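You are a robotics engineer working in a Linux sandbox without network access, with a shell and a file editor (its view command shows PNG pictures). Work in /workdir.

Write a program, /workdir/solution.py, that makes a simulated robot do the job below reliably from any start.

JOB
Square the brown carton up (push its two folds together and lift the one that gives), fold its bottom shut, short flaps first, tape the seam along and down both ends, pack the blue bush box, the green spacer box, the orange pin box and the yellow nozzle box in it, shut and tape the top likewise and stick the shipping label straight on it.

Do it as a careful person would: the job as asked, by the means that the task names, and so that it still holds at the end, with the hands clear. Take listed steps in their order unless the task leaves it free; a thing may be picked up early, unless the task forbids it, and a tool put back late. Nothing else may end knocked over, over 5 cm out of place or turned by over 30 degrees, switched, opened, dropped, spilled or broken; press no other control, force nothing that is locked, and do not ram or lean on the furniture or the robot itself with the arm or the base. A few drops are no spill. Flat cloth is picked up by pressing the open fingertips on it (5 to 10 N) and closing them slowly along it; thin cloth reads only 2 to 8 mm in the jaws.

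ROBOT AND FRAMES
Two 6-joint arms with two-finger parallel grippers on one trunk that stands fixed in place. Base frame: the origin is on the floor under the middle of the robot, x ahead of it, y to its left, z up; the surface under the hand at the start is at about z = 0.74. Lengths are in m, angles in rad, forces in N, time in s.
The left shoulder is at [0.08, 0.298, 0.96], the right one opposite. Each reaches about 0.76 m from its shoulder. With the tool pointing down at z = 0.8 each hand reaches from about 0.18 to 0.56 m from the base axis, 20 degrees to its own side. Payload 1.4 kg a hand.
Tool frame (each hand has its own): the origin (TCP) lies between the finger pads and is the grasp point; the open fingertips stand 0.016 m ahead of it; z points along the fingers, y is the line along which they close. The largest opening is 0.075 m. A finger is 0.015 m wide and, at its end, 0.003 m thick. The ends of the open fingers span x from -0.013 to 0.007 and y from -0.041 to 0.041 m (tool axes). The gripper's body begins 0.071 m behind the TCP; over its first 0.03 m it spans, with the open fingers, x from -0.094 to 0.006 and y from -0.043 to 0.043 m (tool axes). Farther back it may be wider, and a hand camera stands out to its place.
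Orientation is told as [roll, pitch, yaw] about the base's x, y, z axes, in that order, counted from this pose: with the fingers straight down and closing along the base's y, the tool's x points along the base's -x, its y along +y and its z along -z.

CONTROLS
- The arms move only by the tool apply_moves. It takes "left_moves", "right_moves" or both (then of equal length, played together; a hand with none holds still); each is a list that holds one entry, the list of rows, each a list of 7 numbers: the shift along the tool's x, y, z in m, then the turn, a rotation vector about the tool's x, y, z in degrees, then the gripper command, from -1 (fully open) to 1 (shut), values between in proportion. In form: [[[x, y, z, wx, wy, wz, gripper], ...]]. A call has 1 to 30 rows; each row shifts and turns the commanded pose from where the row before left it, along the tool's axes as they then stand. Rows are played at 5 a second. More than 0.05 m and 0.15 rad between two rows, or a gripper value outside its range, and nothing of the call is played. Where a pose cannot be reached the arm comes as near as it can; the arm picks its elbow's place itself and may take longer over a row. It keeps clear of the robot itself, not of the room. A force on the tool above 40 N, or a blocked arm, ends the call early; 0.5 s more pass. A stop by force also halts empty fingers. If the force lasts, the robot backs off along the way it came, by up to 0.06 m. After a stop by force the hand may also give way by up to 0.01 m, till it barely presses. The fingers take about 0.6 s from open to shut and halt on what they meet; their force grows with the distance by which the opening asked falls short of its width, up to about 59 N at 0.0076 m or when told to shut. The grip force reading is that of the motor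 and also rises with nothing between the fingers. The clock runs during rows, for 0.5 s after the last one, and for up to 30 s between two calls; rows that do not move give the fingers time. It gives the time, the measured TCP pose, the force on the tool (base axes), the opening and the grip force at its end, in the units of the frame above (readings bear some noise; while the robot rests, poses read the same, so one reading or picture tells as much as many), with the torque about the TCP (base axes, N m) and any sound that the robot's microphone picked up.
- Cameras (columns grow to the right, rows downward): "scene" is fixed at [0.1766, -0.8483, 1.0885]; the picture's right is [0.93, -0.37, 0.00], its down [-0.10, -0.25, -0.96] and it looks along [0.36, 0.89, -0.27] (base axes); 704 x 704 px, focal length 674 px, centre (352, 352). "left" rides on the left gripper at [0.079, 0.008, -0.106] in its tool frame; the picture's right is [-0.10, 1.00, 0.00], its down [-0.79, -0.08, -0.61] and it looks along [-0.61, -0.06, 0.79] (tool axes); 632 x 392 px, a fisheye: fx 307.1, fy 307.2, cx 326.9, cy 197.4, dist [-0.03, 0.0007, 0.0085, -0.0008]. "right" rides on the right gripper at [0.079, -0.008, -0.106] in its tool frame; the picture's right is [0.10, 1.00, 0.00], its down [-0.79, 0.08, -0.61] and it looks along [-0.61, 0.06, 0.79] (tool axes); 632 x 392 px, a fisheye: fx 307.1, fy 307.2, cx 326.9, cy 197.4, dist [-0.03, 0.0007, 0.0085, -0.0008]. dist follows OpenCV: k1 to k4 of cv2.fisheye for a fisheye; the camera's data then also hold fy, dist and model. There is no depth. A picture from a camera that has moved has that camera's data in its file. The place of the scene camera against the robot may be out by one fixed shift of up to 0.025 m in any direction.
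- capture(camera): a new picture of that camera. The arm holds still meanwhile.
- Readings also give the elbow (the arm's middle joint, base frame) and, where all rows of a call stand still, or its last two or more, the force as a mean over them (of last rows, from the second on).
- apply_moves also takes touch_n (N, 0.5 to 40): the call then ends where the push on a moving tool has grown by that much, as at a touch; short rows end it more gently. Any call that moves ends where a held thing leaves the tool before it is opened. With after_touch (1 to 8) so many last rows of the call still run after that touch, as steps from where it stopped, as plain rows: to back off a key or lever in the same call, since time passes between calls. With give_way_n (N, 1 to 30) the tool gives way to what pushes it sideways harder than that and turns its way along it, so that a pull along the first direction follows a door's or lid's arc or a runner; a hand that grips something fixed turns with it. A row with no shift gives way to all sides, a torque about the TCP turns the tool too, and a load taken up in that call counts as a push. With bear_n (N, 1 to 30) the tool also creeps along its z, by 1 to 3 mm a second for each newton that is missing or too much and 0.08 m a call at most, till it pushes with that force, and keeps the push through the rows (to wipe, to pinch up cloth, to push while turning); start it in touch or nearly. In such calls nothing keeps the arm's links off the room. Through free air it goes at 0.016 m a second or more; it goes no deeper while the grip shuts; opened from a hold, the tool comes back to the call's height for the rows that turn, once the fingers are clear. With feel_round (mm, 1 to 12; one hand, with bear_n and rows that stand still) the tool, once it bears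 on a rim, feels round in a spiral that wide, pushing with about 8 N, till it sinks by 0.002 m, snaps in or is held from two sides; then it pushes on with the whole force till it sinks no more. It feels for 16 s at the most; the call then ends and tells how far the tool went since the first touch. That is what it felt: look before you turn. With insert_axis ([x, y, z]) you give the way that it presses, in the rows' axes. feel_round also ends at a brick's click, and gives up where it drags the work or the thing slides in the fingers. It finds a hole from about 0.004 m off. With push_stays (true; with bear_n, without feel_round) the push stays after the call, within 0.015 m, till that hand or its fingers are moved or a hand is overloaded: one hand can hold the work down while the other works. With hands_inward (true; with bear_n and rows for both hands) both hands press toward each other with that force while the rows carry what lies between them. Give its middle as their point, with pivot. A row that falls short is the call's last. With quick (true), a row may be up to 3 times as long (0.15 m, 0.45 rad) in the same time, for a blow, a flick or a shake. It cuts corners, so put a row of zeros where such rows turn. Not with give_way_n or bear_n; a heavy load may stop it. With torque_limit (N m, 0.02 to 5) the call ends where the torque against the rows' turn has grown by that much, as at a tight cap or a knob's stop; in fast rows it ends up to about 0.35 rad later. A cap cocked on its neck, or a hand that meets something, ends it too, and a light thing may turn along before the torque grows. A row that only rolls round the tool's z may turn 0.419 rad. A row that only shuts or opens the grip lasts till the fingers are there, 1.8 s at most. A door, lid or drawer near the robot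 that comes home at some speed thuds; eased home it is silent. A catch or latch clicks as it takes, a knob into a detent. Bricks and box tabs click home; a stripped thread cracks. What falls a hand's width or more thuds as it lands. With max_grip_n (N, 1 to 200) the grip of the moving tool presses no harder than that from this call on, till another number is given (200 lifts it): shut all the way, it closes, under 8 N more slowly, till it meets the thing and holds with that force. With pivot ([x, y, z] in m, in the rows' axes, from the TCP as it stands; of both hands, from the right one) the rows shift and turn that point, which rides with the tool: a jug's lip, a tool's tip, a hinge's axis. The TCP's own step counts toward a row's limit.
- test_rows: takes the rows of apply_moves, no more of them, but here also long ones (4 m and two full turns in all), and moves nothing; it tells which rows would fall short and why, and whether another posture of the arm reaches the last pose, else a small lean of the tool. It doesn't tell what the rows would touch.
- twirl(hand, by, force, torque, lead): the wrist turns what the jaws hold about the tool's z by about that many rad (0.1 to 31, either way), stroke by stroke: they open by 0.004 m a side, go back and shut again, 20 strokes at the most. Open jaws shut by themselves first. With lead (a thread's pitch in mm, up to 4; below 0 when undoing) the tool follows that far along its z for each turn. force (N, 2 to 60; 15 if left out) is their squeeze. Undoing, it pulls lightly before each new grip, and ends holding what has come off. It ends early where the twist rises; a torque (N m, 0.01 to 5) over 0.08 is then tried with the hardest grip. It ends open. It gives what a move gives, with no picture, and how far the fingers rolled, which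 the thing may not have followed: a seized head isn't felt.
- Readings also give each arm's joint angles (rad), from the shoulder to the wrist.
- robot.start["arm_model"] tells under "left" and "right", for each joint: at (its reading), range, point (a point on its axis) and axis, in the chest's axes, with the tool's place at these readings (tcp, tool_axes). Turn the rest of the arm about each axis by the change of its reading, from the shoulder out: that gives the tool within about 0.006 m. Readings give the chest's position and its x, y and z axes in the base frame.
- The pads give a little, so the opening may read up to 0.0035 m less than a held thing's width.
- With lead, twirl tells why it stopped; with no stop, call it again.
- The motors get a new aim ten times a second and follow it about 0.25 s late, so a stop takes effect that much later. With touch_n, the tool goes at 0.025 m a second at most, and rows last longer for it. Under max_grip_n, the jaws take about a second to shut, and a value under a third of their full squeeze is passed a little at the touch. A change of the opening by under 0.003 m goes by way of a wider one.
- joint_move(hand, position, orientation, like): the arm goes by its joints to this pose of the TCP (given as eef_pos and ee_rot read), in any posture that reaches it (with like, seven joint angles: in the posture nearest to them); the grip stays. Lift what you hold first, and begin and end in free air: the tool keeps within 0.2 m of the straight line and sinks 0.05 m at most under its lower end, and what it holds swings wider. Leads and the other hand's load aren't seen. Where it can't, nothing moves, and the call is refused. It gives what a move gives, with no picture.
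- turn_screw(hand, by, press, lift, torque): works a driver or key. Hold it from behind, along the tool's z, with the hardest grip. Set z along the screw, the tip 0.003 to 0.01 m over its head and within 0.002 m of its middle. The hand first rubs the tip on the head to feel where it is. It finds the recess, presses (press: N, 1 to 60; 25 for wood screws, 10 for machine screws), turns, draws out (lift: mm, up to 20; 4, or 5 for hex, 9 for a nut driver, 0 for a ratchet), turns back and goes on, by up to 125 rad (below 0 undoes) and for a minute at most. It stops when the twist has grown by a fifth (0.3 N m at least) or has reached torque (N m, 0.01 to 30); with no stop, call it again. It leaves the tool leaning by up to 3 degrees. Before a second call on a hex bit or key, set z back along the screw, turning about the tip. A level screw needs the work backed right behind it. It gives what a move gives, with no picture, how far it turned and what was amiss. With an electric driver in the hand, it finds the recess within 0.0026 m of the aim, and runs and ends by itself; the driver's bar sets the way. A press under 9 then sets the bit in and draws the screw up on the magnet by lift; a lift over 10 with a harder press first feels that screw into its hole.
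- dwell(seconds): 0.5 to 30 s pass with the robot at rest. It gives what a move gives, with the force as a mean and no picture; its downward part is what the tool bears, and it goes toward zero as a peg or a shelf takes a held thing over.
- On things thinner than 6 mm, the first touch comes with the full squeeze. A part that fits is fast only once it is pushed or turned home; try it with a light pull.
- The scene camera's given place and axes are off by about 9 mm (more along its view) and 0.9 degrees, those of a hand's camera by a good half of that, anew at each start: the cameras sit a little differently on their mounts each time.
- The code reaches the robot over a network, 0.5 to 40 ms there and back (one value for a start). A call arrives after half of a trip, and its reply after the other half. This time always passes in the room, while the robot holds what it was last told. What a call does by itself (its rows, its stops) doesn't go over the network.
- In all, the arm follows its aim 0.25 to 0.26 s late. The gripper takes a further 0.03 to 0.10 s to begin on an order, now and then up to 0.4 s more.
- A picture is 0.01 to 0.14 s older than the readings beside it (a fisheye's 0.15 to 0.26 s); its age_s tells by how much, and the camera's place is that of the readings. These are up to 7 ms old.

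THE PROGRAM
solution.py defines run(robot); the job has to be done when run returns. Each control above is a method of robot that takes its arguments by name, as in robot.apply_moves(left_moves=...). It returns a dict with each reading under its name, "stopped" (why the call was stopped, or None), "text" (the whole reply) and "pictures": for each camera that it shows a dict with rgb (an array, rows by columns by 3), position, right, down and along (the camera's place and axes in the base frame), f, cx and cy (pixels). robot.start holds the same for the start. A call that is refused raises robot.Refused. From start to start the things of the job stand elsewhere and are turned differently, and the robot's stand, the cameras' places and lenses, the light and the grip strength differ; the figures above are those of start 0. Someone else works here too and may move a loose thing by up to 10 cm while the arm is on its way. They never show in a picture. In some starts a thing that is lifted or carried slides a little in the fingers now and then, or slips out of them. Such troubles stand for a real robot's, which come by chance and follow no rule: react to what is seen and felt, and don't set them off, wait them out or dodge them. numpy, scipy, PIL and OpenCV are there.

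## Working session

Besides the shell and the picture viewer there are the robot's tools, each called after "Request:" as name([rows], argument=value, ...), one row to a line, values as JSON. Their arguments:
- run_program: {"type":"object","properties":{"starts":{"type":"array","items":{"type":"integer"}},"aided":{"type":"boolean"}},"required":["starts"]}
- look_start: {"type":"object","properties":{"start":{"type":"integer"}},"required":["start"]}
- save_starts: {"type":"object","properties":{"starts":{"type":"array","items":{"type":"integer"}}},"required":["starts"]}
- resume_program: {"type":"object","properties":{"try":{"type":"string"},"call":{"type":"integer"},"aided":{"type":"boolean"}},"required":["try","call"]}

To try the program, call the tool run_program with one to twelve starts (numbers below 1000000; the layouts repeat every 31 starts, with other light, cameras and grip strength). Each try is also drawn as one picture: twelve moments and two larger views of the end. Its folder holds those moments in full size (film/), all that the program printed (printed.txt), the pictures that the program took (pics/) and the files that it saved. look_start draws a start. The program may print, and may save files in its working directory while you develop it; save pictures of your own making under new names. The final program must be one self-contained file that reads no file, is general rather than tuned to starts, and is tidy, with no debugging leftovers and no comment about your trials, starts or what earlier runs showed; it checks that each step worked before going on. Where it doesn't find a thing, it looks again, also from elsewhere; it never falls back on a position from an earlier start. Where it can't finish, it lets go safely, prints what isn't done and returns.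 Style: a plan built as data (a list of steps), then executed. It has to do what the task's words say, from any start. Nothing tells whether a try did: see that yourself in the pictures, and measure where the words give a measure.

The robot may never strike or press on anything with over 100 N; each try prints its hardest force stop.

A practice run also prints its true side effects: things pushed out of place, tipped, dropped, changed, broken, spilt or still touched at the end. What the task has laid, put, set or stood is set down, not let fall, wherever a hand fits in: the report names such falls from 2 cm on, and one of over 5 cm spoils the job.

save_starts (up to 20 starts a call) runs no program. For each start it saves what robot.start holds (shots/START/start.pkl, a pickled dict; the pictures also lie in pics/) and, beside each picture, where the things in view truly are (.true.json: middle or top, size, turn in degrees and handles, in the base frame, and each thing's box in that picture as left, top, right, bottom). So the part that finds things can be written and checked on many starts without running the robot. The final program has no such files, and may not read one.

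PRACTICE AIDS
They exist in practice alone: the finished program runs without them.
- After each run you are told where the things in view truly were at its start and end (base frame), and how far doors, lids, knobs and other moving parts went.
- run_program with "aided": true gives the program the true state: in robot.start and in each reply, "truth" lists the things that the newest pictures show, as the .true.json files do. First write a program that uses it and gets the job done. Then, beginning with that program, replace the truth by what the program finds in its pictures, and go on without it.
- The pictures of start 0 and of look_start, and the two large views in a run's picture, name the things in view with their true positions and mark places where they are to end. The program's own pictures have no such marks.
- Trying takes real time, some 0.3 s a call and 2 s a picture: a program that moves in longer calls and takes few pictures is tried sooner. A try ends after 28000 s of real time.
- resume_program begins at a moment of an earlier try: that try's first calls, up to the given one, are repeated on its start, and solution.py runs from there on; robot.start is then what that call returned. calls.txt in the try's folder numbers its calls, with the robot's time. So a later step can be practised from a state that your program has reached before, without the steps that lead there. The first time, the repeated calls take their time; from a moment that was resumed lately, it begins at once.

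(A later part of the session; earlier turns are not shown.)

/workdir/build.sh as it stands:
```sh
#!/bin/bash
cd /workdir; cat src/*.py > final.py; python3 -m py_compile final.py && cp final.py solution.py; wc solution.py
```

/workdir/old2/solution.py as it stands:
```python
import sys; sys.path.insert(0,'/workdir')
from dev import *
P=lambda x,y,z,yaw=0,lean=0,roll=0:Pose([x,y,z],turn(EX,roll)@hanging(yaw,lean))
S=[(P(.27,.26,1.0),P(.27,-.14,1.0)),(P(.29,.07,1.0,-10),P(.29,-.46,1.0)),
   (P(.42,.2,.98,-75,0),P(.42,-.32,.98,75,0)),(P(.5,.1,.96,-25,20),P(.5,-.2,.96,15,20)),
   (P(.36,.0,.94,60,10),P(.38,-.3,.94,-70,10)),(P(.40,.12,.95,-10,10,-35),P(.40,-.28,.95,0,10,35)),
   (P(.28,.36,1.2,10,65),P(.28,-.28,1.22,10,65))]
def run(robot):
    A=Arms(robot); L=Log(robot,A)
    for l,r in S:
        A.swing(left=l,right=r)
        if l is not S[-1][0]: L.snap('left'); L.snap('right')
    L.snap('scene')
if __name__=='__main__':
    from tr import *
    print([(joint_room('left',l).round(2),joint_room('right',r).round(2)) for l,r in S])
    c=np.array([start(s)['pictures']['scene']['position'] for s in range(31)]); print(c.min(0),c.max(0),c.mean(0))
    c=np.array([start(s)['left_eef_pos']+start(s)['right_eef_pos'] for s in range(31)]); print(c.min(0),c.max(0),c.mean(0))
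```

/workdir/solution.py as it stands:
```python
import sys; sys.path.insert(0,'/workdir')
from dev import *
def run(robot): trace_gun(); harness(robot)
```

```bash
cd /workdir && cat src/k_tape.py && diff -r src src_114 && echo same
```

```text
GUN_GRIPS = [Pose((along, 0, -0.008), hanging(yaw, lean)) for along, yaw, lean in (
    (0.035, 0, 30), (0.035, 0, 45), (0.035, 0, 10), (0, 0, 47), (-0.035, 0, 47), (0, 180, 12), (-0.035, 180, 28), (0.04, 180, -11))]
TAPING_GRIP = GUN_GRIPS[-1]
# Skew and roll with which the handle can be met; the closing fingers turn it into line.
GUN_TWISTS = sorted(product((0, -20, 20, -38, 38), (0, -15, 15, -28, 28)), key=lambda twist: np.hypot(twist[0], 1.5 * twist[1]))
GUN_WEIGHT, GUN_MIDDLE = 5.0 * EZ, vec(0.1, 0.01, 0)
GUN_GAP = 0.07
# The gun is carried level as far as here, so that it does not swing out over the far part of the table.
GUN_STAGING = placed(0.5, -0.5, 150)
# What to look at, and from where, for a gun that has slipped out.
GUN_LOOKOUTS = (((0.58, -0.38), (0.4, -0.48, 1.02)), ((0.42, -0.48), (0.3, -0.5, 1.0)), ((0.6, -0.25), (0.5, -0.48, 0.98)))
GUN_BALLS = np.vstack([chain((-0.045, 0, 0, 0.016), (0.06, 0, 0, 0.016), 5),
                       [(*(HUB + turn(EZ, a) @ vec(0.033, 0, 0)), 0.026) for a in range(0, 360, 45)],
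                       *(chain((0.185, 0, z, 0.013), (*ROLLER[:2], z, 0.013), 3) for z in (-0.013, 0.013))])
ROLLER_RADIUS = 0.012
FREE_TAPE = ((0.225, -0.039, -0.024), (0.225, -0.039, 0.024), (0.179, 0.05, 0.024), (0.179, 0.05, -0.024))
FEELING = 2.5
END, TOP = HALF_LONG + ROLLER_RADIUS, 2 * BOARD + ROLLER_RADIUS

# The roller's way: along the seam, height, the gun's tilt, its push along the seam and upward, and maybe its aim beside the seam.
UP_FAR_END = ((END + 0.03, 0.03, 10, 0, 0), (END + 0.025, -0.041, 3, 0, 0), (END + 0.008, -0.041, 3, 0, 0),
              *((END, z, 3, -5, 0) for z in (-0.041, -0.041, -0.036, -0.025, -0.014, -0.003, 0.007)),
              (END + 0.005, 0.011, 3, 0, 0), (END, TOP + 0.015, 10, 0, 0))
FAR_HALF = ((0.119, TOP + 0.012, 15, 0, 0), *((u, TOP, 15, 0, -7) for u in (0.116, 0.112, *np.linspace(0.104, 0.03, 6))))
NEAR_HALF = tuple((u, TOP, tilt, 0, -7) for u, tilt in np.linspace((0.015, 17), (-0.115, 45), 9))
OVER_NEAR_END = ((-0.125, TOP + 0.012, 48, 0, 0), (-END - 0.028, TOP + 0.004, 52, 0, 0), (-END - 0.028, -0.014, 55, 0, 0),
                 (-END - 0.016, -0.016, 55, 0, 0, 0.002), (-END, -0.016, 55, FEELING, 0, 0.002))
# Height, tilt and aim beside the seam of the dabs on the near end, each of which turns the gun a little in the fingers.
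DABS = ((-0.009, 55, 0.004), (-0.02, 55, 0.006), (-0.033, 55, 0.007), (-0.045, 53, 0.009), (-0.046, 53, 0.018), (-0.047, 53, 0.026))
TEAR_OFF = ((-END - 0.02, -0.05, 50, 0, 0), (-END - 0.05, -0.01, 20, 0, 0), (-END - 0.03, 0.09, 20, 0, 0))
SEAM = ([(vec(u, 0, 2 * BOARD), EZ) for u in np.linspace(-0.11, 0.11, 12)]
        + [(vec(end * HALF_LONG, 0, z), end * EX) for end in (-1, 1) for z in np.linspace(-0.008, -0.042, 18)])


class Slipped(Exception):
    """The tape gun has left the fingers, or swung too far in them."""


def gun_frame(place, lift=0.0):
    return place.moved((GUN_HEIGHT + lift) * EZ)


def bearing_gun(gun, grip, push=(0, 0, 0)):
    """What to command so that the gun stands at its pose while its roller pushes."""
    return loaded("right", gun @ grip, GUN_WEIGHT + push, gun @ ROLLER, np.cross(gun.R @ (GUN_MIDDLE - ROLLER), GUN_WEIGHT))


def gun_on(carton, along, z, tilt):
    """The gun with its roller over the seam, the handle leading toward the near end by `tilt`."""
    R = turn(EY, -tilt) @ np.column_stack([-EZ, EX, -EY])
    return carton @ Pose(vec(along, 0, z) - R @ ROLLER, R)


def holds_gun(job):
    return 0.014 < job.arms.width("right") < 0.028


def check_gun(job):
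    if not holds_gun(job):
        raise Slipped


def gun_reach(grip, *places):
    return min(joint_room("right", backed_off(gun_frame(place) @ grip, distance)) for place in places for distance in (0, 0.07))


def gun_rest(bench):
    """A place near the gun where it can be taken the way round that taping needs."""
    obstacles = bench.obstacles("gun", "handle", "table", "carton") + [standing_block(bench.work, 0.035)]

    def merit(place):
        reach = min(gun_reach(grip, place) for grip in (GUN_GRIPS[0], TAPING_GRIP))
        room = min(thing.clearance(carried(gun_frame(place), GUN_BALLS)) for thing in obstacles)
        shift, angle = bench.gun.apart(place)
        return min(reach, 0.2) + 5 * min(room, 0.03, place.p[0] - bench.edge) - 0.5 * shift - 0.03 * angle

    return max((bench.gun.moved(vec(x, y, 0)).turned(EZ, angle) for angle in range(0, 91, 10)
                for x in (0, -0.03, 0.03, -0.07, -0.12, -0.17) for y in (0, -0.04, -0.08, 0.04, 0.08)), key=merit)


def note_gun(job, place, grip):
    """Keep in mind where the held gun lay and how it sits in the fingers."""
    job.bench.gun_taken, job.bench.gun, job.loads["right"] = (place, grip), None, carried(grip.inv(), GUN_BALLS)


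def take_gun(job, take, grip):
    """Grip and lift the gun; False where it has been moved meanwhile or does not stay in the fingers."""
    arms, bench = job.arms, job.bench
    job.travel("right", backed_off(gun_frame(bench.gun) @ take, 0.09), GUN_GAP)
    bench.gun = job.find("gun", "right", bench.gun)
    pose = gun_frame(bench.gun) @ take
    if not arms.aim("right").is_near(backed_off(pose, 0.09), 0.02, 0.15):
        return False
    bench.gun_home = bench.gun_home or bench.gun
    if not arms.go("right", backed_off(pose, 0.05), pose, speed=0.1):
        arms.play([{"right_gap": 0.0, "rows": 5}], max_grip_n=200)
    if holds_gun(job):
        arms.go("right", *(bearing_gun(pose.moved(z * EZ) @ grip.inv(), grip) for z in (0, 0.012)), speed=0.08)
    if not holds_gun(job):
        arms.play([{"right_gap": GUN_GAP, "rows": 3}, {"right": backed_off(pose, 0.07)}])
        return False
    note_gun(job, bench.gun, grip)
    return True


def find_fallen_gun(job):
    """How the gun has come to rest on the table, looked for from one place after the other."""
    bench, views = job.bench, []
    layers = [(colour, 0.05, weight, grown((0, 0, 0, 0), 0.04)) for colour, weight in (("tape", 1), ("red", 1), ("white", -1))]
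    for target, place in GUN_LOOKOUTS:
        job.travel("right", watching("right", vec(*target, TABLE), vec(*place))[0], OPENING)
        views += job.sight.look("right", "scene")
        for some in (views, views[-2:-1]):
            x, y, _ = search(some, layers, (bench.edge + 0.04, bench.edge + 0.45, bench.roll.p[1] + 0.08, -0.1), [0])[0]
            shapes = [fallen_gun_shape(x, y, yaw, *pitch) for yaw in range(0, 360, 30) for pitch in ((), (15,))]
            for shape in shapes:
                job.sight.fit(views[-2:], [shape], (30, 15, 6, 3))
            best = max(shapes, key=lambda shape: shape.agreement * shape.agreeing)
            if best.agreement > 0.5:
                return fallen_gun(*best.values)
    raise Failed("the tape gun is not to be seen")


def reaching(points, gap, obstacles):
    """Poses that put the right fingertips on the points, each as upright as the arm and the obstacles allow."""
    ways = list(product((20, 30, 40, 50, 60), (0, 20, -20, 40, -40)))
    return [first_good(((margin("right", pose, gap, obstacles), pose) for pose in
                        (fingertip(point, hanging(bearing("right", point) + aside, lean)) for lean, aside in ways)), 0.012)[1]
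            for point in points]


def tip_gun(job, gun):
    """Push over a gun that stands on its roll, so that it lies hub up."""
    start, = reaching([gun @ (HUB + 0.055 * EZ) + 0.035 * EZ], 0.0, job.bench.obstacles())
    job.travel("right", start, 0.0)
    job.arms.go("right", start.moved(-0.085 * gun.R[:, 2]), start.moved(0.05 * EZ), speed=0.06)


def drag_gun(job, gun):
    """Pinch the knob of the hub and draw the lying gun to the free part of the table."""
    arms, knob = job.arms, gun @ (HUB + 0.026 * EZ)
    free = vec(max(0.44, job.bench.edge + 0.13), -0.47, knob[2])
    start, end = reaching([knob, free], 0.045, job.bench.obstacles("gun", "handle"))
    job.travel("right", start.moved(0.04 * EZ), 0.045)
    met = arms.bear("right", start, -4 * EZ)
    end = end.moved(met.p - start.p)
    arms.play([{"right_gap": 0.0, "rows": 5}, *({"right": loaded("right", met.toward(end, share), -4 * EZ)} for share in (0.3, 0.6, 1))],
              speed=0.06, max_grip_n=15)
    arms.play([{"right_gap": 0.045, "rows": 3}, {"right": arms.pose("right").moved(0.06 * EZ)}])


def recover_gun(job):
    """Bring a gun that has slipped out to lie flat with its handle in reach."""
    for attempt in range(6):
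        gun = find_fallen_gun(job)
        job.bench.gun = gun @ Pose(-GUN_HEIGHT * EZ)
        if gun.R[2, 2] < 0.5:
            tip_gun(job, gun)
        elif np.linalg.norm((gun.p - shoulder("right"))[:2]) > 0.58 and attempt < 5:
            drag_gun(job, gun)
        else:
            return
    raise Failed("the tape gun cannot be laid flat again")


def lay_gun(job, place, grip):
    """Carry the gun to its place, lower it and let go; one that has slipped out is recovered."""
    arms, bench, pose = job.arms, job.bench, gun_frame(place) @ grip
    moves = (partial(job.travel, "right", bearing_gun(gun_frame(place, 0.04), grip)),
             partial(arms.go, "right", bearing_gun(gun_frame(place, 0.015), grip), speed=0.1),
             partial(arms.go, "right", bearing_gun(gun_frame(place), grip), pose, touch_n=12))
    for move in moves:
        if holds_gun(job):
            move()
    job.loads["right"] = None
    if holds_gun(job):
        arms.play([{"right_gap": GUN_GAP, "rows": 4}, {"right": backed_off(pose, 0.09)}], speed=0.1)
        bench.gun = place
    else:
        arms.play([{"right_gap": OPENING, "rows": 4}])
        recover_gun(job)


def gun_stage(bench, goal):
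    """How to take the gun, how it then sits, and the place on the way to the goal up to which that grip reaches."""
    obstacles = bench.obstacles("gun", "handle", "table")
    stops = {share: bench.gun.toward(goal, share[1]).moved((share[0] - share[1]) * (goal.p - bench.gun.p))
             for share in product((1, 0.7, 0.4), (1, 0.75, 0.5, 0.25, 0))}
    stops = {share: stop for share, stop in stops.items()
             if share == (1, 1) or min(thing.clearance(carried(gun_frame(stop), GUN_BALLS)) for thing in obstacles) > 0.01}

    def lack(place, grip):
        poses = [backed_off(gun_frame(place) @ grip, distance) for distance in (0, 0.07)]
        return max(6 * max(0.3 - joint_room("right", pose), 0) + 200 * max(0.012 - clearance("right", pose, GUN_GAP, obstacles), 0)
                   for pose in poses)

    def stages():
        for number, grip in enumerate(GUN_GRIPS):
            gain, stop = first_good(((sum(share) - lack(stop, grip), stop) for share, stop in stops.items()), 2)
            takes = ((grip.turned(EX, roll).turned(EZ, skew), np.hypot(skew, 1.5 * roll)) for skew, roll in GUN_TWISTS)
            ease, take = first_good(((-twist / 100 - lack(bench.gun, take), take) for take, twist in takes), 0)
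            yield gain + ease - 0.01 * number, (take, grip, stop)

    return first_good(stages(), 1.9)[1]


def move_gun(job, goal):
    """Bring the lying gun to a place, in stages where no one grip reaches all the way."""
    bench = job.bench
    for attempt in range(8):
        if bench.gun.is_near(goal, *vec(0.016, 0.15) * (1 + attempt / 7)):
            return
        take, grip, stop = gun_stage(bench, goal)
        if take_gun(job, take, grip):
            lay_gun(job, stop, grip)
            bench.gun = job.find("gun", "right", bench.gun)
    raise Failed("the tape gun cannot be brought to its place")


def ready_gun(job):
    """Take the gun the way round that taping needs; returns where it lay."""
    bench = job.bench
    for _ in range(5):
        if joint_room("right", gun_frame(bench.gun) @ TAPING_GRIP) < 0.05:
            move_gun(job, gun_rest(bench))
        if take_gun(job, TAPING_GRIP, TAPING_GRIP):
            return bench.gun_taken[0]
    raise Failed("the tape gun cannot be taken")


def return_gun(job):
    move_gun(job, job.bench.gun_home)


def seen_grip(job):
    """Look how the gun truly sits in the fingers."""
    def slid(v):
        return Pose(R=turn(EY, v[3])) @ grip.inv() @ Pose(v[:3], turn(EZ, v[4]))

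    def fitted(swing):
        shape = Shape(lambda v: slid(v) @ corners, parts, (0, 0, 0, swing, 0), (0.01, 0.008, 0.001, 6, 2), "right")
        job.sight.fit(views, [shape], (30, 15, 6, 3))
        return shape.agreement, slid(shape.values).inv()

    (place, grip), views = job.bench.gun_taken, job.sight.look("left", "scene")
    corners = np.vstack([gun_corners(), FREE_TAPE])
    parts = [(colour, faces + [(-4, -3, -2, -1)] * (colour == "tape")) for colour, faces in GUN_PARTS]
    agreement, seen = first_good(map(fitted, (0, -12, -24, -36, 12)), 0.55)
    note_gun(job, place, seen if agreement > 0.4 else grip)
    return job.bench.gun_taken[1]


def roll_tape(job, way, grip, allowances):
    """Lead the roller along its way. For each push, `allowances` keeps what makes up for the arm's give
    across that push and for where the card was met along it. Card that is felt early shifts the rest of the way."""
    arms, carton, early = job.arms, job.bench.standing, np.zeros(3)
    for along, z, tilt, ahead, up, *aside in way:
        gun, push = gun_on(carton @ Pose(sum(aside) * EY), along, z, tilt).moved(early), carton.R @ vec(ahead, 0, up)
        shift = allowances.get((ahead, up), allowances[0, 0])
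        trouble = arms.go("right", bearing_gun(gun.moved(shift), grip, push), speed=0.06)
        check_gun(job)
        miss = gun @ ROLLER - arms.pose("right") @ grip.inv() @ ROLLER
        if trouble and np.linalg.norm(miss) > 0.05:
            raise Failed("the tape gun was held up")
        inward = np.outer(push, push) / max(push @ push, 1)
        shift = (np.eye(3) - inward) @ (shift + 0.7 * miss) + inward @ (allowances[0, 0] - miss)
        allowances[ahead, up] = np.clip(shift, -0.025, 0.025)
        if ahead == FEELING and miss @ push > 0:
            early = -inward @ miss


def down_near_end(arms):
    """The roller's way down the near end; the lowest dab is repeated while the tape is not heard to run."""
    yield from OVER_NEAR_END
    for z, tilt, aside in DABS:
        yield -END - 0.008, z, tilt, 0, 0, aside
        yield -END, z, tilt, 5, 0, aside
        if z < -0.04 and "rip" in arms.heard:
            break
        yield -END - 0.012, z, tilt, 0, 0, aside
    yield from TEAR_OFF


def lay_strip(job):
    """Tape up the far end, along the seam and down the near end, while the left hand keeps the carton down."""
    arms, carton = job.arms, job.bench.standing
    ready = bearing_gun(gun_on(carton, *UP_FAR_END[0][:3]), TAPING_GRIP)
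    for pose in (bearing_gun(gun_frame(GUN_STAGING, 0.03), TAPING_GRIP), ready.turned(EZ, -10, shoulder("right")), ready):
        job.travel("right", pose)
        check_gun(job)
    grip, allowances = seen_grip(job), {(0, 0): np.zeros(3)}
    if not grip.is_near(TAPING_GRIP, 0.03, 0.15):
        raise Slipped
    roll_tape(job, UP_FAR_END, grip, allowances)
    grip = seen_grip(job)
    roll_tape(job, FAR_HALF, grip, allowances)
    hold = carton @ fingertip(vec(0.03, 0.055, 2 * BOARD), hanging(-45, 37))
    aside = hold.moved(carton.R @ vec(-0.04, 0.12, 0.04))
    arms.play([{"left": straddle(carton)}, {"left": straddle(carton).ahead(-0.03)},
               {"left": straddle(carton, 0.02, 0.14).ahead(-0.03), "left_gap": 0.0}, {"left": aside}], speed=0.12)
    roll_tape(job, NEAR_HALF, grip, allowances)
    arms.go("left", hold.moved(0.03 * EZ), speed=0.12)
    arms.bear("left", hold, -15 * EZ)
    roll_tape(job, down_near_end(arms), grip, allowances)
    arms.go("left", hold, hold.moved(0.03 * EZ), aside, speed=0.12)


def tape_contrast(views, carton, point, outward):
    """How many times as strongly coloured the seam is there as the card beside it; None where it is not seen."""
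    row = carton @ (point + np.outer((-0.05, -0.04, 0.04, 0.05, -0.012, -0.004, 0.004, 0.012), EY))
    for view in sorted(views, key=lambda v: -unit(v.pose.p - row[0]) @ carton.R @ outward):
        pixels = view.project(row)
        clear = sample(view.hidden | ~view.mask("card"), pixels, 1) == 0
        colour = sample(view.saturation * view.value, pixels)
        if unit(view.pose.p - row[0]) @ carton.R @ outward > 0.15 and clear[:4].sum() > 1 and clear[4:].sum() > 1:
            return np.median(colour[4:][clear[4:]]) / max(np.median(colour[:4][clear[:4]]), 0.01)
    return None


def is_taped(job, depth):
    """Look at the seam and so far down both ends, from further places as long as a stretch is hidden."""
    bench, views = job.bench, []
    for left, right in (((-0.17, 0.06, 0.09), (0.22, -0.15, 0.06)), ((-0.12, 0.12, 0.15), (0.14, -0.13, 0.14))):
        for h, place in zip(HANDS, (left, right)):
            target = bench.standing @ vec(-0.05 * SIDE[h], 0, 0)
            job.travel(h, watching(h, target, bench.standing @ place)[0], OPENING)
        views += job.sight.look(*HANDS, "scene")
        find_carton(job, SHUT, SPRUNG[-1], views=views)
        contrasts = [tape_contrast(views, bench.standing, point, outward) for point, outward in SEAM if point[2] > -depth]
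        if None not in contrasts:
            break
    seen = [contrast for contrast in contrasts if contrast is not None]
    return min(bench.flaps[1::2]) > 75 and len(seen) > 0.7 * len(contrasts) and min(seen) > 1.2


def tape_seam(job):
    """Lay a strip, and a further one where the gun slips or the strip does not cover the seam."""
    for depth in (0.05, 0.05, 0.03, 0.03, 0.03):
        astride, place = job.arms.aim("left"), ready_gun(job)
        with suppress(Slipped):
            lay_strip(job)
        lay_gun(job, *job.bench.gun_taken)
        move_gun(job, place)
        if astride.apart(job.arms.aim("left"))[0] < 0.001 and is_held_shut(job):
            continue
        if is_taped(job, depth):
            return
        fold_flaps(job)
    raise Failed("the tape does not cover the seam")
same
```

```bash
cd /workdir && ./build.sh && wc -l solution.py && awk 'length>140' solution.py | wc -l && python3 -c "
import ast,sys
src=open('solution.py').read()
t=ast.parse(src)
import re
names=set()
for n in t.body:
    if isinstance(n,(ast.FunctionDef,ast.ClassDef)): names.add(n.name)
    elif isinstance(n,ast.Assign):
        for tg in n.targets:
            for x in ast.walk(tg):
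                if isinstance(x,ast.Name): names.add(x.id)
    elif isinstance(n,(ast.Import,ast.ImportFrom)):
        for a in n.names: names.add((a.asname or a.name).split('.')[0])
print([n for n in names if len(re.findall(r'\b'+n+r'\b',src))<2])
" && grep -n "print(\|open(\|truth" solution.py; cp solution.py final_115.py
```

```text
  2591  16059 127660 solution.py
2591 solution.py
0
[]
1475:def fit_half_open(job, views):
1490:            shape = max(filter(None, (shape, fit_half_open(job, views))), key=lambda shape: shape.agreement)
1586:def pop_open(job, force):
1656:        tube = pop_open(job, force) and raise_walls(job, tube_of(bench.flat))
2586:            print(f"Stopped: {trouble}.")
2587:            print("Not done: " + "; ".join(title for title, *_ in PLAN[number:]) + ".")
2591:    print("Done.")
```

Request:
run_program(starts=[1012,1013,1014,1015,1016,1017,1018,1019,1020,1021,1022,1023])

```text
start 1012: the program ran to its end; ended at 1077 s after 673 calls; force stops 0; side effects: none; picture: runs/115_start1012/film.png
truly, at the start (base frame, m): brown carton middle [0.417, -0.159, 0.742], turned -98.0 degrees; blue bush box middle [0.322, 0.041, 0.759], turned 54.0 degrees; brown carton inside top [0.372, -0.153, 0.828], turned -98.0 degrees; green spacer box middle [0.373, 0.164, 0.757], turned 10.0 degrees; orange pin box middle [0.446, 0.052, 0.755], turned -117.0 degrees; yellow nozzle box middle [0.494, 0.185, 0.758], turned 6.0 degrees; shipping label middle [0.674, 0.098, 0.815], turned -93.0 degrees; brown carton front bottom flap middle [0.324, -0.146, 0.742], turned to 0.0 degrees (shut 90.0, open 0.0); brown carton left bottom flap middle [0.333, -0.111, 0.749], turned to 0.0 degrees (shut 90.0, open 0.0); brown carton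 back bottom flap middle [0.299, -0.314, 0.752], turned to 0.0 degrees (shut 90.0, open 0.0); brown carton left wall middle [0.422, -0.124, 0.749], turned to 2.0 degrees (shut 90.0, open 0.0); brown carton right bottom flap middle [0.298, -0.349, 0.745], turned to -0.0 degrees (shut 90.0, open 0.0); brown carton back wall middle [0.392, -0.327, 0.752], turned to 178.0 degrees (shut 90.0, open 0.0); notes bin middle [0.52, 0.315, 0.802], turned -90.0 degrees; brown carton right wall middle [0.387, -0.362, 0.745], turned to 2.0 degrees (shut 90.0, open 0.0); brown carton left top flap middle [0.511, -0.137, 0.749], turned to 0.0 degrees (shut 90.0, open 0.0)
truly, at the end (base frame, m): brown carton middle [0.375, -0.196, 0.792], turned 152.0 degrees; shipping label middle [0.392, -0.158, 0.845], turned -120.0 degrees; brown carton front top flap middle [0.396, -0.158, 0.843], turned to 90.2 degrees (shut 90.0, open 0.0); brown carton right top flap middle [0.345, -0.08, 0.835], turned to 96.1 degrees (shut 90.0, open 0.0); brown carton left top flap middle [0.483, -0.156, 0.839], turned to 89.9 degrees (shut 90.0, open 0.0); notes bin middle [0.52, 0.315, 0.802], turned -90.0 degrees; brown carton back top flap middle [0.433, -0.079, 0.843], turned to 90.1 degrees (shut 90.0, open 0.0); brown carton right wall middle [0.307, -0.061, 0.792], turned to 88.3 degrees (shut 90.0, open 0.0); brown carton left wall middle [0.522, -0.176, 0.792], turned to 88.3 degrees (shut 90.0, open 0.0); brown carton back bottom flap middle [0.433, -0.079, 0.742], turned to 90.0 degrees (shut 90.0, open 0.0); brown carton back wall middle [0.453, -0.041, 0.792], turned to 91.7 degrees (shut 90.0, open 0.0)
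truly, parts that move: brown carton front bottom flap turns from 90 (shut) to 0 (open) degrees: 0 at the start, -1.5 to 90.3 on the way, 90 at the end; brown carton left bottom flap turns from 90 (shut) to 0 (open) degrees: 0 at the start, 0 to 161.7 on the way, 89.7 at the end; brown carton back bottom flap turns from 90 (shut) to 0 (open) degrees: 0 at the start, -0.1 to 90.3 on the way, 90 at the end; brown carton left wall turns from 90 (shut) to 0 (open) degrees: 2 at the start, 2 to 135 on the way, 88.3 at the end; brown carton right bottom flap turns from 90 (shut) to 0 (open) degrees: -0 at the start, -0 to 102.1 on the way, 89.7 at the end; brown carton back wall turns from 90 (shut) to 0 (open) degrees: 178 at the start, 45 to 178 on the way, 91.7 at the end; brown carton right wall turns from 90 (shut) to 0 (open) degrees: 2 at the start, 2 to 135 on the way, 88.3 at the end; brown carton left top flap turns from 90 (shut) to 0 (open) degrees: 0 at the start, -0.1 to 99.6 on the way, 89.9 at the end
Done.

start 1013: the program ran to its end; ended at 1172 s after 700 calls; force stops 6, the hardest at 60 N; side effects: none; picture: runs/115_start1013/film.png
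truly, at the start (base frame, m): brown carton middle [0.4, -0.145, 0.742], turned -90.0 degrees; blue bush box middle [0.305, 0.043, 0.759], turned -76.0 degrees; brown carton inside top [0.355, -0.145, 0.828], turned -90.0 degrees; green spacer box middle [0.255, 0.235, 0.757], turned -19.0 degrees; orange pin box middle [0.463, 0.059, 0.755], turned 89.0 degrees; yellow nozzle box middle [0.406, 0.18, 0.758], turned -146.0 degrees; shipping label middle [0.57, 0.105, 0.815], turned -90.0 degrees; brown carton left bottom flap middle [0.31, -0.11, 0.749], turned to 0.0 degrees (shut 90.0, open 0.0); brown carton front bottom flap middle [0.306, -0.145, 0.742], turned to 0.0 degrees (shut 90.0, open 0.0); brown carton left wall middle [0.4, -0.11, 0.749], turned to 2.0 degrees (shut 90.0, open 0.0); brown carton back bottom flap middle [0.306, -0.315, 0.752], turned to 0.0 degrees (shut 90.0, open 0.0); notes bin middle [0.47, 0.315, 0.802], turned -90.0 degrees; brown carton back wall middle [0.4, -0.315, 0.752], turned to 178.0 degrees (shut 90.0, open 0.0); brown carton left top flap middle [0.49, -0.11, 0.749], turned to 0.0 degrees (shut 90.0, open 0.0); brown carton right bottom flap middle [0.31, -0.35, 0.745], turned to -0.0 degrees (shut 90.0, open 0.0); brown carton front top flap middle [0.494, -0.145, 0.742], turned to 0.0 degrees (shut 90.0, open 0.0)
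truly, at the end (base frame, m): brown carton middle [0.379, -0.201, 0.792], turned 151.0 degrees; shipping label middle [0.405, -0.151, 0.845], turned -120.0 degrees; brown carton front top flap middle [0.4, -0.163, 0.843], turned to 90.2 degrees (shut 90.0, open 0.0); notes bin middle [0.469, 0.32, 0.802], turned -92.0 degrees; brown carton right top flap middle [0.35, -0.085, 0.836], turned to 94.8 degrees (shut 90.0, open 0.0); brown carton left top flap middle [0.487, -0.163, 0.839], turned to 89.9 degrees (shut 90.0, open 0.0); brown carton back top flap middle [0.438, -0.085, 0.843], turned to 90.0 degrees (shut 90.0, open 0.0); brown carton front bottom flap middle [0.4, -0.163, 0.742], turned to 90.0 degrees (shut 90.0, open 0.0); brown carton right wall middle [0.312, -0.065, 0.792], turned to 88.4 degrees (shut 90.0, open 0.0); brown carton left wall middle [0.525, -0.183, 0.792], turned to 88.4 degrees (shut 90.0, open 0.0); red tape gun middle [0.432, -0.564, 0.769], turned 10.0 degrees; brown carton back wall middle [0.459, -0.047, 0.792], turned to 91.6 degrees (shut 90.0, open 0.0)
truly, parts that move: brown carton left bottom flap turns from 90 (shut) to 0 (open) degrees: 0 at the start, 0 to 157.5 on the way, 89.7 at the end; brown carton front bottom flap turns from 90 (shut) to 0 (open) degrees: 0 at the start, -1.5 to 90.3 on the way, 90 at the end; brown carton left wall turns from 90 (shut) to 0 (open) degrees: 2 at the start, 2 to 135 on the way, 88.4 at the end; brown carton back bottom flap turns from 90 (shut) to 0 (open) degrees: 0 at the start, -0.1 to 90.3 on the way, 90 at the end; brown carton back wall turns from 90 (shut) to 0 (open) degrees: 178 at the start, 45 to 178 on the way, 91.6 at the end; brown carton left top flap turns from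 90 (shut) to 0 (open) degrees: 0 at the start, -3.7 to 102.4 on the way, 89.9 at the end; brown carton right bottom flap turns from 90 (shut) to 0 (open) degrees: -0 at the start, -1.8 to 109.9 on the way, 89.7 at the end; brown carton front top flap turns from 90 (shut) to 0 (open) degrees: 0 at the start, -1.9 to 90.3 on the way, 90.2 at the end
Done.

start 1014: the program ran to its end; ended at 1036 s after 660 calls; force stops 0; side effects: none; picture: runs/115_start1014/film.png
truly, at the start (base frame, m): blue bush box middle [0.431, 0.242, 0.759], turned 151.0 degrees; brown carton inside top [0.432, -0.206, 0.828], turned -79.0 degrees; green spacer box middle [0.573, 0.008, 0.757], turned 175.0 degrees; orange pin box middle [0.557, 0.134, 0.755], turned 170.0 degrees; yellow nozzle box middle [0.737, -0.049, 0.758], turned 84.0 degrees; shipping label middle [0.726, 0.076, 0.815], turned -96.0 degrees; brown carton left bottom flap middle [0.381, -0.18, 0.749], turned to 0.0 degrees (shut 90.0, open 0.0); brown carton front bottom flap middle [0.384, -0.215, 0.742], turned to 0.0 degrees (shut 90.0, open 0.0); brown carton left wall middle [0.469, -0.163, 0.749], turned to 2.0 degrees (shut 90.0, open 0.0); brown carton left top flap middle [0.558, -0.146, 0.749], turned to 0.0 degrees (shut 90.0, open 0.0); brown carton back bottom flap middle [0.415, -0.382, 0.752], turned to 0.0 degrees (shut 90.0, open 0.0); brown carton front top flap middle [0.568, -0.18, 0.742], turned to 0.0 degrees (shut 90.0, open 0.0); brown carton back wall middle [0.508, -0.365, 0.752], turned to 178.0 degrees (shut 90.0, open 0.0); brown carton right bottom flap middle [0.426, -0.416, 0.745], turned to -0.0 degrees (shut 90.0, open 0.0); brown carton right wall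 middle [0.514, -0.399, 0.745], turned to 2.0 degrees (shut 90.0, open 0.0)
truly, at the end (base frame, m): brown carton middle [0.436, -0.157, 0.792], turned 154.0 degrees; shipping label middle [0.456, -0.109, 0.845], turned -118.0 degrees; brown carton front top flap middle [0.455, -0.118, 0.843], turned to 90.2 degrees (shut 90.0, open 0.0); brown carton right top flap middle [0.401, -0.042, 0.836], turned to 94.1 degrees (shut 90.0, open 0.0); brown carton left top flap middle [0.542, -0.113, 0.839], turned to 89.9 degrees (shut 90.0, open 0.0); brown carton right wall middle [0.362, -0.024, 0.792], turned to 88.4 degrees (shut 90.0, open 0.0); brown carton front bottom flap middle [0.455, -0.118, 0.742], turned to 90.0 degrees (shut 90.0, open 0.0); brown carton back top flap middle [0.488, -0.037, 0.843], turned to 90.1 degrees (shut 90.0, open 0.0); notes bin middle [0.62, 0.265, 0.802], turned -90.0 degrees; brown carton left wall middle [0.581, -0.13, 0.792], turned to 88.4 degrees (shut 90.0, open 0.0); brown carton back wall middle [0.507, 0.002, 0.792], turned to 91.6 degrees (shut 90.0, open 0.0)
truly, parts that move: brown carton left bottom flap turns from 90 (shut) to 0 (open) degrees: 0 at the start, 0 to 159.5 on the way, 89.7 at the end; brown carton front bottom flap turns from 90 (shut) to 0 (open) degrees: 0 at the start, -1.1 to 90.3 on the way, 90 at the end; brown carton left wall turns from 90 (shut) to 0 (open) degrees: 2 at the start, 2 to 135 on the way, 88.4 at the end; brown carton left top flap turns from 90 (shut) to 0 (open) degrees: 0 at the start, 0 to 100.3 on the way, 89.9 at the end; brown carton back bottom flap turns from 90 (shut) to 0 (open) degrees: 0 at the start, -0.5 to 90.3 on the way, 90 at the end; brown carton front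 top flap turns from 90 (shut) to 0 (open) degrees: 0 at the start, -1.4 to 90.3 on the way, 90.2 at the end; brown carton back wall turns from 90 (shut) to 0 (open) degrees: 178 at the start, 45 to 178 on the way, 91.6 at the end; brown carton right bottom flap turns from 90 (shut) to 0 (open) degrees: -0 at the start, -0 to 100.4 on the way, 89.7 at the end
Done.

start 1015: the program ran to its end; ended at 954 s after 632 calls; force stops 0; side effects: none; picture: runs/115_start1015/film.png
truly, at the start (base frame, m): brown carton middle [0.481, -0.101, 0.742], turned -69.0 degrees; blue bush box middle [0.393, 0.102, 0.759], turned 24.0 degrees; brown carton inside top [0.44, -0.116, 0.828], turned -69.0 degrees; green spacer box middle [0.476, 0.233, 0.757], turned 111.0 degrees; orange pin box middle [0.499, 0.115, 0.755], turned -62.0 degrees; yellow nozzle box middle [0.598, 0.188, 0.758], turned -23.0 degrees; shipping label middle [0.72, 0.116, 0.815], turned -78.0 degrees; brown carton left bottom flap middle [0.385, -0.1, 0.749], turned to 0.0 degrees (shut 90.0, open 0.0); brown carton front bottom flap middle [0.394, -0.134, 0.742], turned to 0.0 degrees (shut 90.0, open 0.0); brown carton left wall middle [0.469, -0.068, 0.749], turned to 2.0 degrees (shut 90.0, open 0.0); brown carton back bottom flap middle [0.454, -0.293, 0.752], turned to 0.0 degrees (shut 90.0, open 0.0); brown carton left top flap middle [0.553, -0.036, 0.749], turned to 0.0 degrees (shut 90.0, open 0.0); brown carton right bottom flap middle [0.47, -0.324, 0.745], turned to -0.0 degrees (shut 90.0, open 0.0); brown carton back wall middle [0.542, -0.259, 0.752], turned to 178.0 degrees (shut 90.0, open 0.0); brown carton front top flap middle [0.569, -0.067, 0.742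], turned to 0.0 degrees (shut 90.0, open 0.0); notes bin middle [0.57, 0.365, 0.802], turned -90.0 degrees
truly, at the end (base frame, m): brown carton middle [0.386, -0.201, 0.792], turned 154.0 degrees; brown carton inside top [0.425, -0.123, 0.748], turned 154.0 degrees; shipping label middle [0.403, -0.158, 0.845], turned -118.0 degrees; brown carton front top flap middle [0.405, -0.162, 0.843], turned to 90.2 degrees (shut 90.0, open 0.0); brown carton right top flap middle [0.352, -0.086, 0.833], turned to 97.7 degrees (shut 90.0, open 0.0); brown carton left top flap middle [0.493, -0.158, 0.839], turned to 89.9 degrees (shut 90.0, open 0.0); brown carton back top flap middle [0.44, -0.082, 0.843], turned to 90.1 degrees (shut 90.0, open 0.0); brown carton right wall middle [0.313, -0.068, 0.792], turned to 88.4 degrees (shut 90.0, open 0.0); brown carton front bottom flap middle [0.405, -0.162, 0.742], turned to 90.0 degrees (shut 90.0, open 0.0); brown carton left wall middle [0.532, -0.176, 0.792], turned to 88.4 degrees (shut 90.0, open 0.0); notes bin middle [0.57, 0.366, 0.802], turned -90.0 degrees; red tape gun middle [0.518, -0.488, 0.769], turned 3.0 degrees; brown carton back bottom flap middle [0.44, -0.082, 0.742], turned to 90.0 degrees (shut 90.0, open 0.0); brown carton back wall middle [0.459, -0.043, 0.792], turned to 91.6 degrees (shut 90.0, open 0.0)
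truly, parts that move: brown carton left bottom flap turns from 90 (shut) to 0 (open) degrees: 0 at the start, 0 to 163.7 on the way, 89.7 at the end; brown carton front bottom flap turns from 90 (shut) to 0 (open) degrees: 0 at the start, -1.3 to 90.3 on the way, 90 at the end; brown carton left wall turns from 90 (shut) to 0 (open) degrees: 2 at the start, 2 to 135 on the way, 88.4 at the end; brown carton back bottom flap turns from 90 (shut) to 0 (open) degrees: 0 at the start, 0 to 90.3 on the way, 90 at the end; brown carton left top flap turns from 90 (shut) to 0 (open) degrees: 0 at the start, 0 to 100 on the way, 89.9 at the end; brown carton right bottom flap turns from 90 (shut) to 0 (open) degrees: -0 at the start, -0 to 103.1 on the way, 89.7 at the end; brown carton back wall turns from 90 (shut) to 0 (open) degrees: 178 at the start, 45 to 178 on the way, 91.6 at the end; brown carton front top flap turns from 90 (shut) to 0 (open) degrees: 0 at the start, -1.2 to 90.3 on the way, 90.2 at the end
Done.

start 1016: the program ran to its end; ended at 1021 s after 653 calls; force stops 1, the hardest at 40 N; side effects: none; picture: runs/115_start1016/film.png
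truly, at the start (base frame, m): brown carton middle [0.501, -0.229, 0.742], turned -68.0 degrees; blue bush box middle [0.439, 0.017, 0.759], turned 77.0 degrees; brown carton inside top [0.46, -0.245, 0.828], turned -68.0 degrees; green spacer box middle [0.442, 0.179, 0.757], turned 103.0 degrees; orange pin box middle [0.72, -0.058, 0.755], turned -64.0 degrees; yellow nozzle box middle [0.561, -0.009, 0.758], turned -81.0 degrees; shipping label middle [0.744, 0.086, 0.815], turned -119.0 degrees; brown carton left bottom flap middle [0.405, -0.229, 0.749], turned to 0.0 degrees (shut 90.0, open 0.0); brown carton front bottom flap middle [0.414, -0.263, 0.742], turned to 0.0 degrees (shut 90.0, open 0.0); brown carton left wall middle [0.488, -0.196, 0.749], turned to 2.0 degrees (shut 90.0, open 0.0); brown carton back bottom flap middle [0.477, -0.421, 0.752], turned to 0.0 degrees (shut 90.0, open 0.0); brown carton left top flap middle [0.572, -0.163, 0.749], turned to 0.0 degrees (shut 90.0, open 0.0); brown carton right bottom flap middle [0.494, -0.452, 0.745], turned to -0.0 degrees (shut 90.0, open 0.0); brown carton back wall middle [0.564, -0.386, 0.752], turned to 178.0 degrees (shut 90.0, open 0.0); notes bin middle [0.62, 0.265, 0.802], turned -90.0 degrees; brown carton front top flap middle [0.588, -0.194, 0.742], turned to 0.0 degrees (shut 90.0, open 0.0)
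truly, at the end (base frame, m): brown carton middle [0.451, -0.178, 0.792], turned 155.0 degrees; shipping label middle [0.469, -0.143, 0.845], turned -117.0 degrees; brown carton front top flap middle [0.47, -0.139, 0.843], turned to 90.0 degrees (shut 90.0, open 0.0); brown carton right top flap middle [0.416, -0.064, 0.835], turned to 95.6 degrees (shut 90.0, open 0.0); brown carton right wall middle [0.377, -0.046, 0.792], turned to 88.5 degrees (shut 90.0, open 0.0); brown carton left top flap middle [0.557, -0.133, 0.839], turned to 89.8 degrees (shut 90.0, open 0.0); brown carton front bottom flap middle [0.47, -0.139, 0.742], turned to 90.0 degrees (shut 90.0, open 0.0); brown carton back top flap middle [0.504, -0.058, 0.844], turned to 88.8 degrees (shut 90.0, open 0.0); brown carton left wall middle [0.597, -0.151, 0.792], turned to 88.5 degrees (shut 90.0, open 0.0); notes bin middle [0.62, 0.265, 0.802], turned -90.0 degrees; brown carton back bottom flap middle [0.504, -0.058, 0.742], turned to 90.0 degrees (shut 90.0, open 0.0)
truly, parts that move: brown carton left bottom flap turns from 90 (shut) to 0 (open) degrees: 0 at the start, 0 to 162.3 on the way, 89.7 at the end; brown carton front bottom flap turns from 90 (shut) to 0 (open) degrees: 0 at the start, -3 to 90.3 on the way, 90 at the end; brown carton left wall turns from 90 (shut) to 0 (open) degrees: 2 at the start, 2 to 135 on the way, 88.5 at the end; brown carton back bottom flap turns from 90 (shut) to 0 (open) degrees: 0 at the start, -3.3 to 90.3 on the way, 90 at the end; brown carton left top flap turns from 90 (shut) to 0 (open) degrees: 0 at the start, 0 to 97.8 on the way, 89.8 at the end; brown carton right bottom flap turns from 90 (shut) to 0 (open) degrees: -0 at the start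, -0 to 94.5 on the way, 89.7 at the end; brown carton back wall turns from 90 (shut) to 0 (open) degrees: 178 at the start, 45 to 178 on the way, 91.5 at the end; brown carton front top flap turns from 90 (shut) to 0 (open) degrees: 0 at the start, -0.5 to 90.3 on the way, 90 at the end
Done.

start 1017: the program ran to its end; ended at 992 s after 630 calls; force stops 0; side effects: none; picture: runs/115_start1017/film.png
truly, at the start (base frame, m): brown carton middle [0.45, -0.095, 0.742], turned -90.0 degrees; blue bush box middle [0.469, 0.175, 0.759], turned 85.0 degrees; brown carton inside top [0.405, -0.095, 0.828], turned -90.0 degrees; green spacer box middle [0.338, 0.102, 0.757], turned 144.0 degrees; orange pin box middle [0.495, 0.058, 0.755], turned -78.0 degrees; yellow nozzle box middle [0.311, 0.283, 0.758], turned -106.0 degrees; shipping label middle [0.62, 0.155, 0.815], turned -90.0 degrees; brown carton back bottom flap middle [0.356, -0.265, 0.752], turned to 0.0 degrees (shut 90.0, open 0.0); brown carton front bottom flap middle [0.356, -0.095, 0.742], turned to 0.0 degrees (shut 90.0, open 0.0); brown carton left bottom flap middle [0.36, -0.06, 0.749], turned to 0.0 degrees (shut 90.0, open 0.0); brown carton back wall middle [0.45, -0.265, 0.752], turned to 178.0 degrees (shut 90.0, open 0.0); brown carton right bottom flap middle [0.36, -0.3, 0.745], turned to -0.0 degrees (shut 90.0, open 0.0); brown carton left wall middle [0.45, -0.06, 0.749], turned to 2.0 degrees (shut 90.0, open 0.0); brown carton right wall middle [0.45, -0.3, 0.745], turned to 2.0 degrees (shut 90.0, open 0.0); brown carton back top flap middle [0.544, -0.265, 0.752], turned to 0.0 degrees (shut 90.0, open 0.0); brown carton front top flap middle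 [0.544, -0.095, 0.742], turned to 0.0 degrees (shut 90.0, open 0.0)
truly, at the end (base frame, m): brown carton middle [0.382, -0.205, 0.792], turned 152.0 degrees; shipping label middle [0.405, -0.163, 0.846], turned -119.0 degrees; brown carton front top flap middle [0.402, -0.167, 0.843], turned to 90.0 degrees (shut 90.0, open 0.0); brown carton right top flap middle [0.351, -0.09, 0.834], turned to 96.4 degrees (shut 90.0, open 0.0); brown carton left top flap middle [0.489, -0.165, 0.839], turned to 89.7 degrees (shut 90.0, open 0.0); brown carton back top flap middle [0.438, -0.087, 0.844], turned to 88.7 degrees (shut 90.0, open 0.0); brown carton right wall middle [0.312, -0.071, 0.792], turned to 88.4 degrees (shut 90.0, open 0.0); brown carton front bottom flap middle [0.402, -0.167, 0.742], turned to 90.0 degrees (shut 90.0, open 0.0); notes bin middle [0.52, 0.365, 0.802], turned -90.0 degrees; brown carton left wall middle [0.528, -0.183, 0.792], turned to 88.4 degrees (shut 90.0, open 0.0); red tape gun middle [0.473, -0.509, 0.769], turned 10.0 degrees; brown carton back wall middle [0.458, -0.049, 0.792], turned to 91.6 degrees (shut 90.0, open 0.0)
truly, parts that move: brown carton back bottom flap turns from 90 (shut) to 0 (open) degrees: 0 at the start, -0.1 to 90.3 on the way, 90 at the end; brown carton front bottom flap turns from 90 (shut) to 0 (open) degrees: 0 at the start, -1.7 to 90.3 on the way, 90 at the end; brown carton left bottom flap turns from 90 (shut) to 0 (open) degrees: 0 at the start, 0 to 160.9 on the way, 89.7 at the end; brown carton back wall turns from 90 (shut) to 0 (open) degrees: 178 at the start, 45 to 178 on the way, 91.6 at the end; brown carton right bottom flap turns from 90 (shut) to 0 (open) degrees: -0 at the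 start, -0 to 101.2 on the way, 89.7 at the end; brown carton left wall turns from 90 (shut) to 0 (open) degrees: 2 at the start, 2 to 135 on the way, 88.4 at the end; brown carton right wall turns from 90 (shut) to 0 (open) degrees: 2 at the start, 2 to 135 on the way, 88.4 at the end; brown carton back top flap turns from 90 (shut) to 0 (open) degrees: 0 at the start, -1.5 to 88.9 on the way, 88.7 at the end
Done.

start 1018: the program ran to its end; ended at 975 s after 634 calls; force stops 1, the hardest at 40 N; side effects: none; picture: runs/115_start1018/film.png
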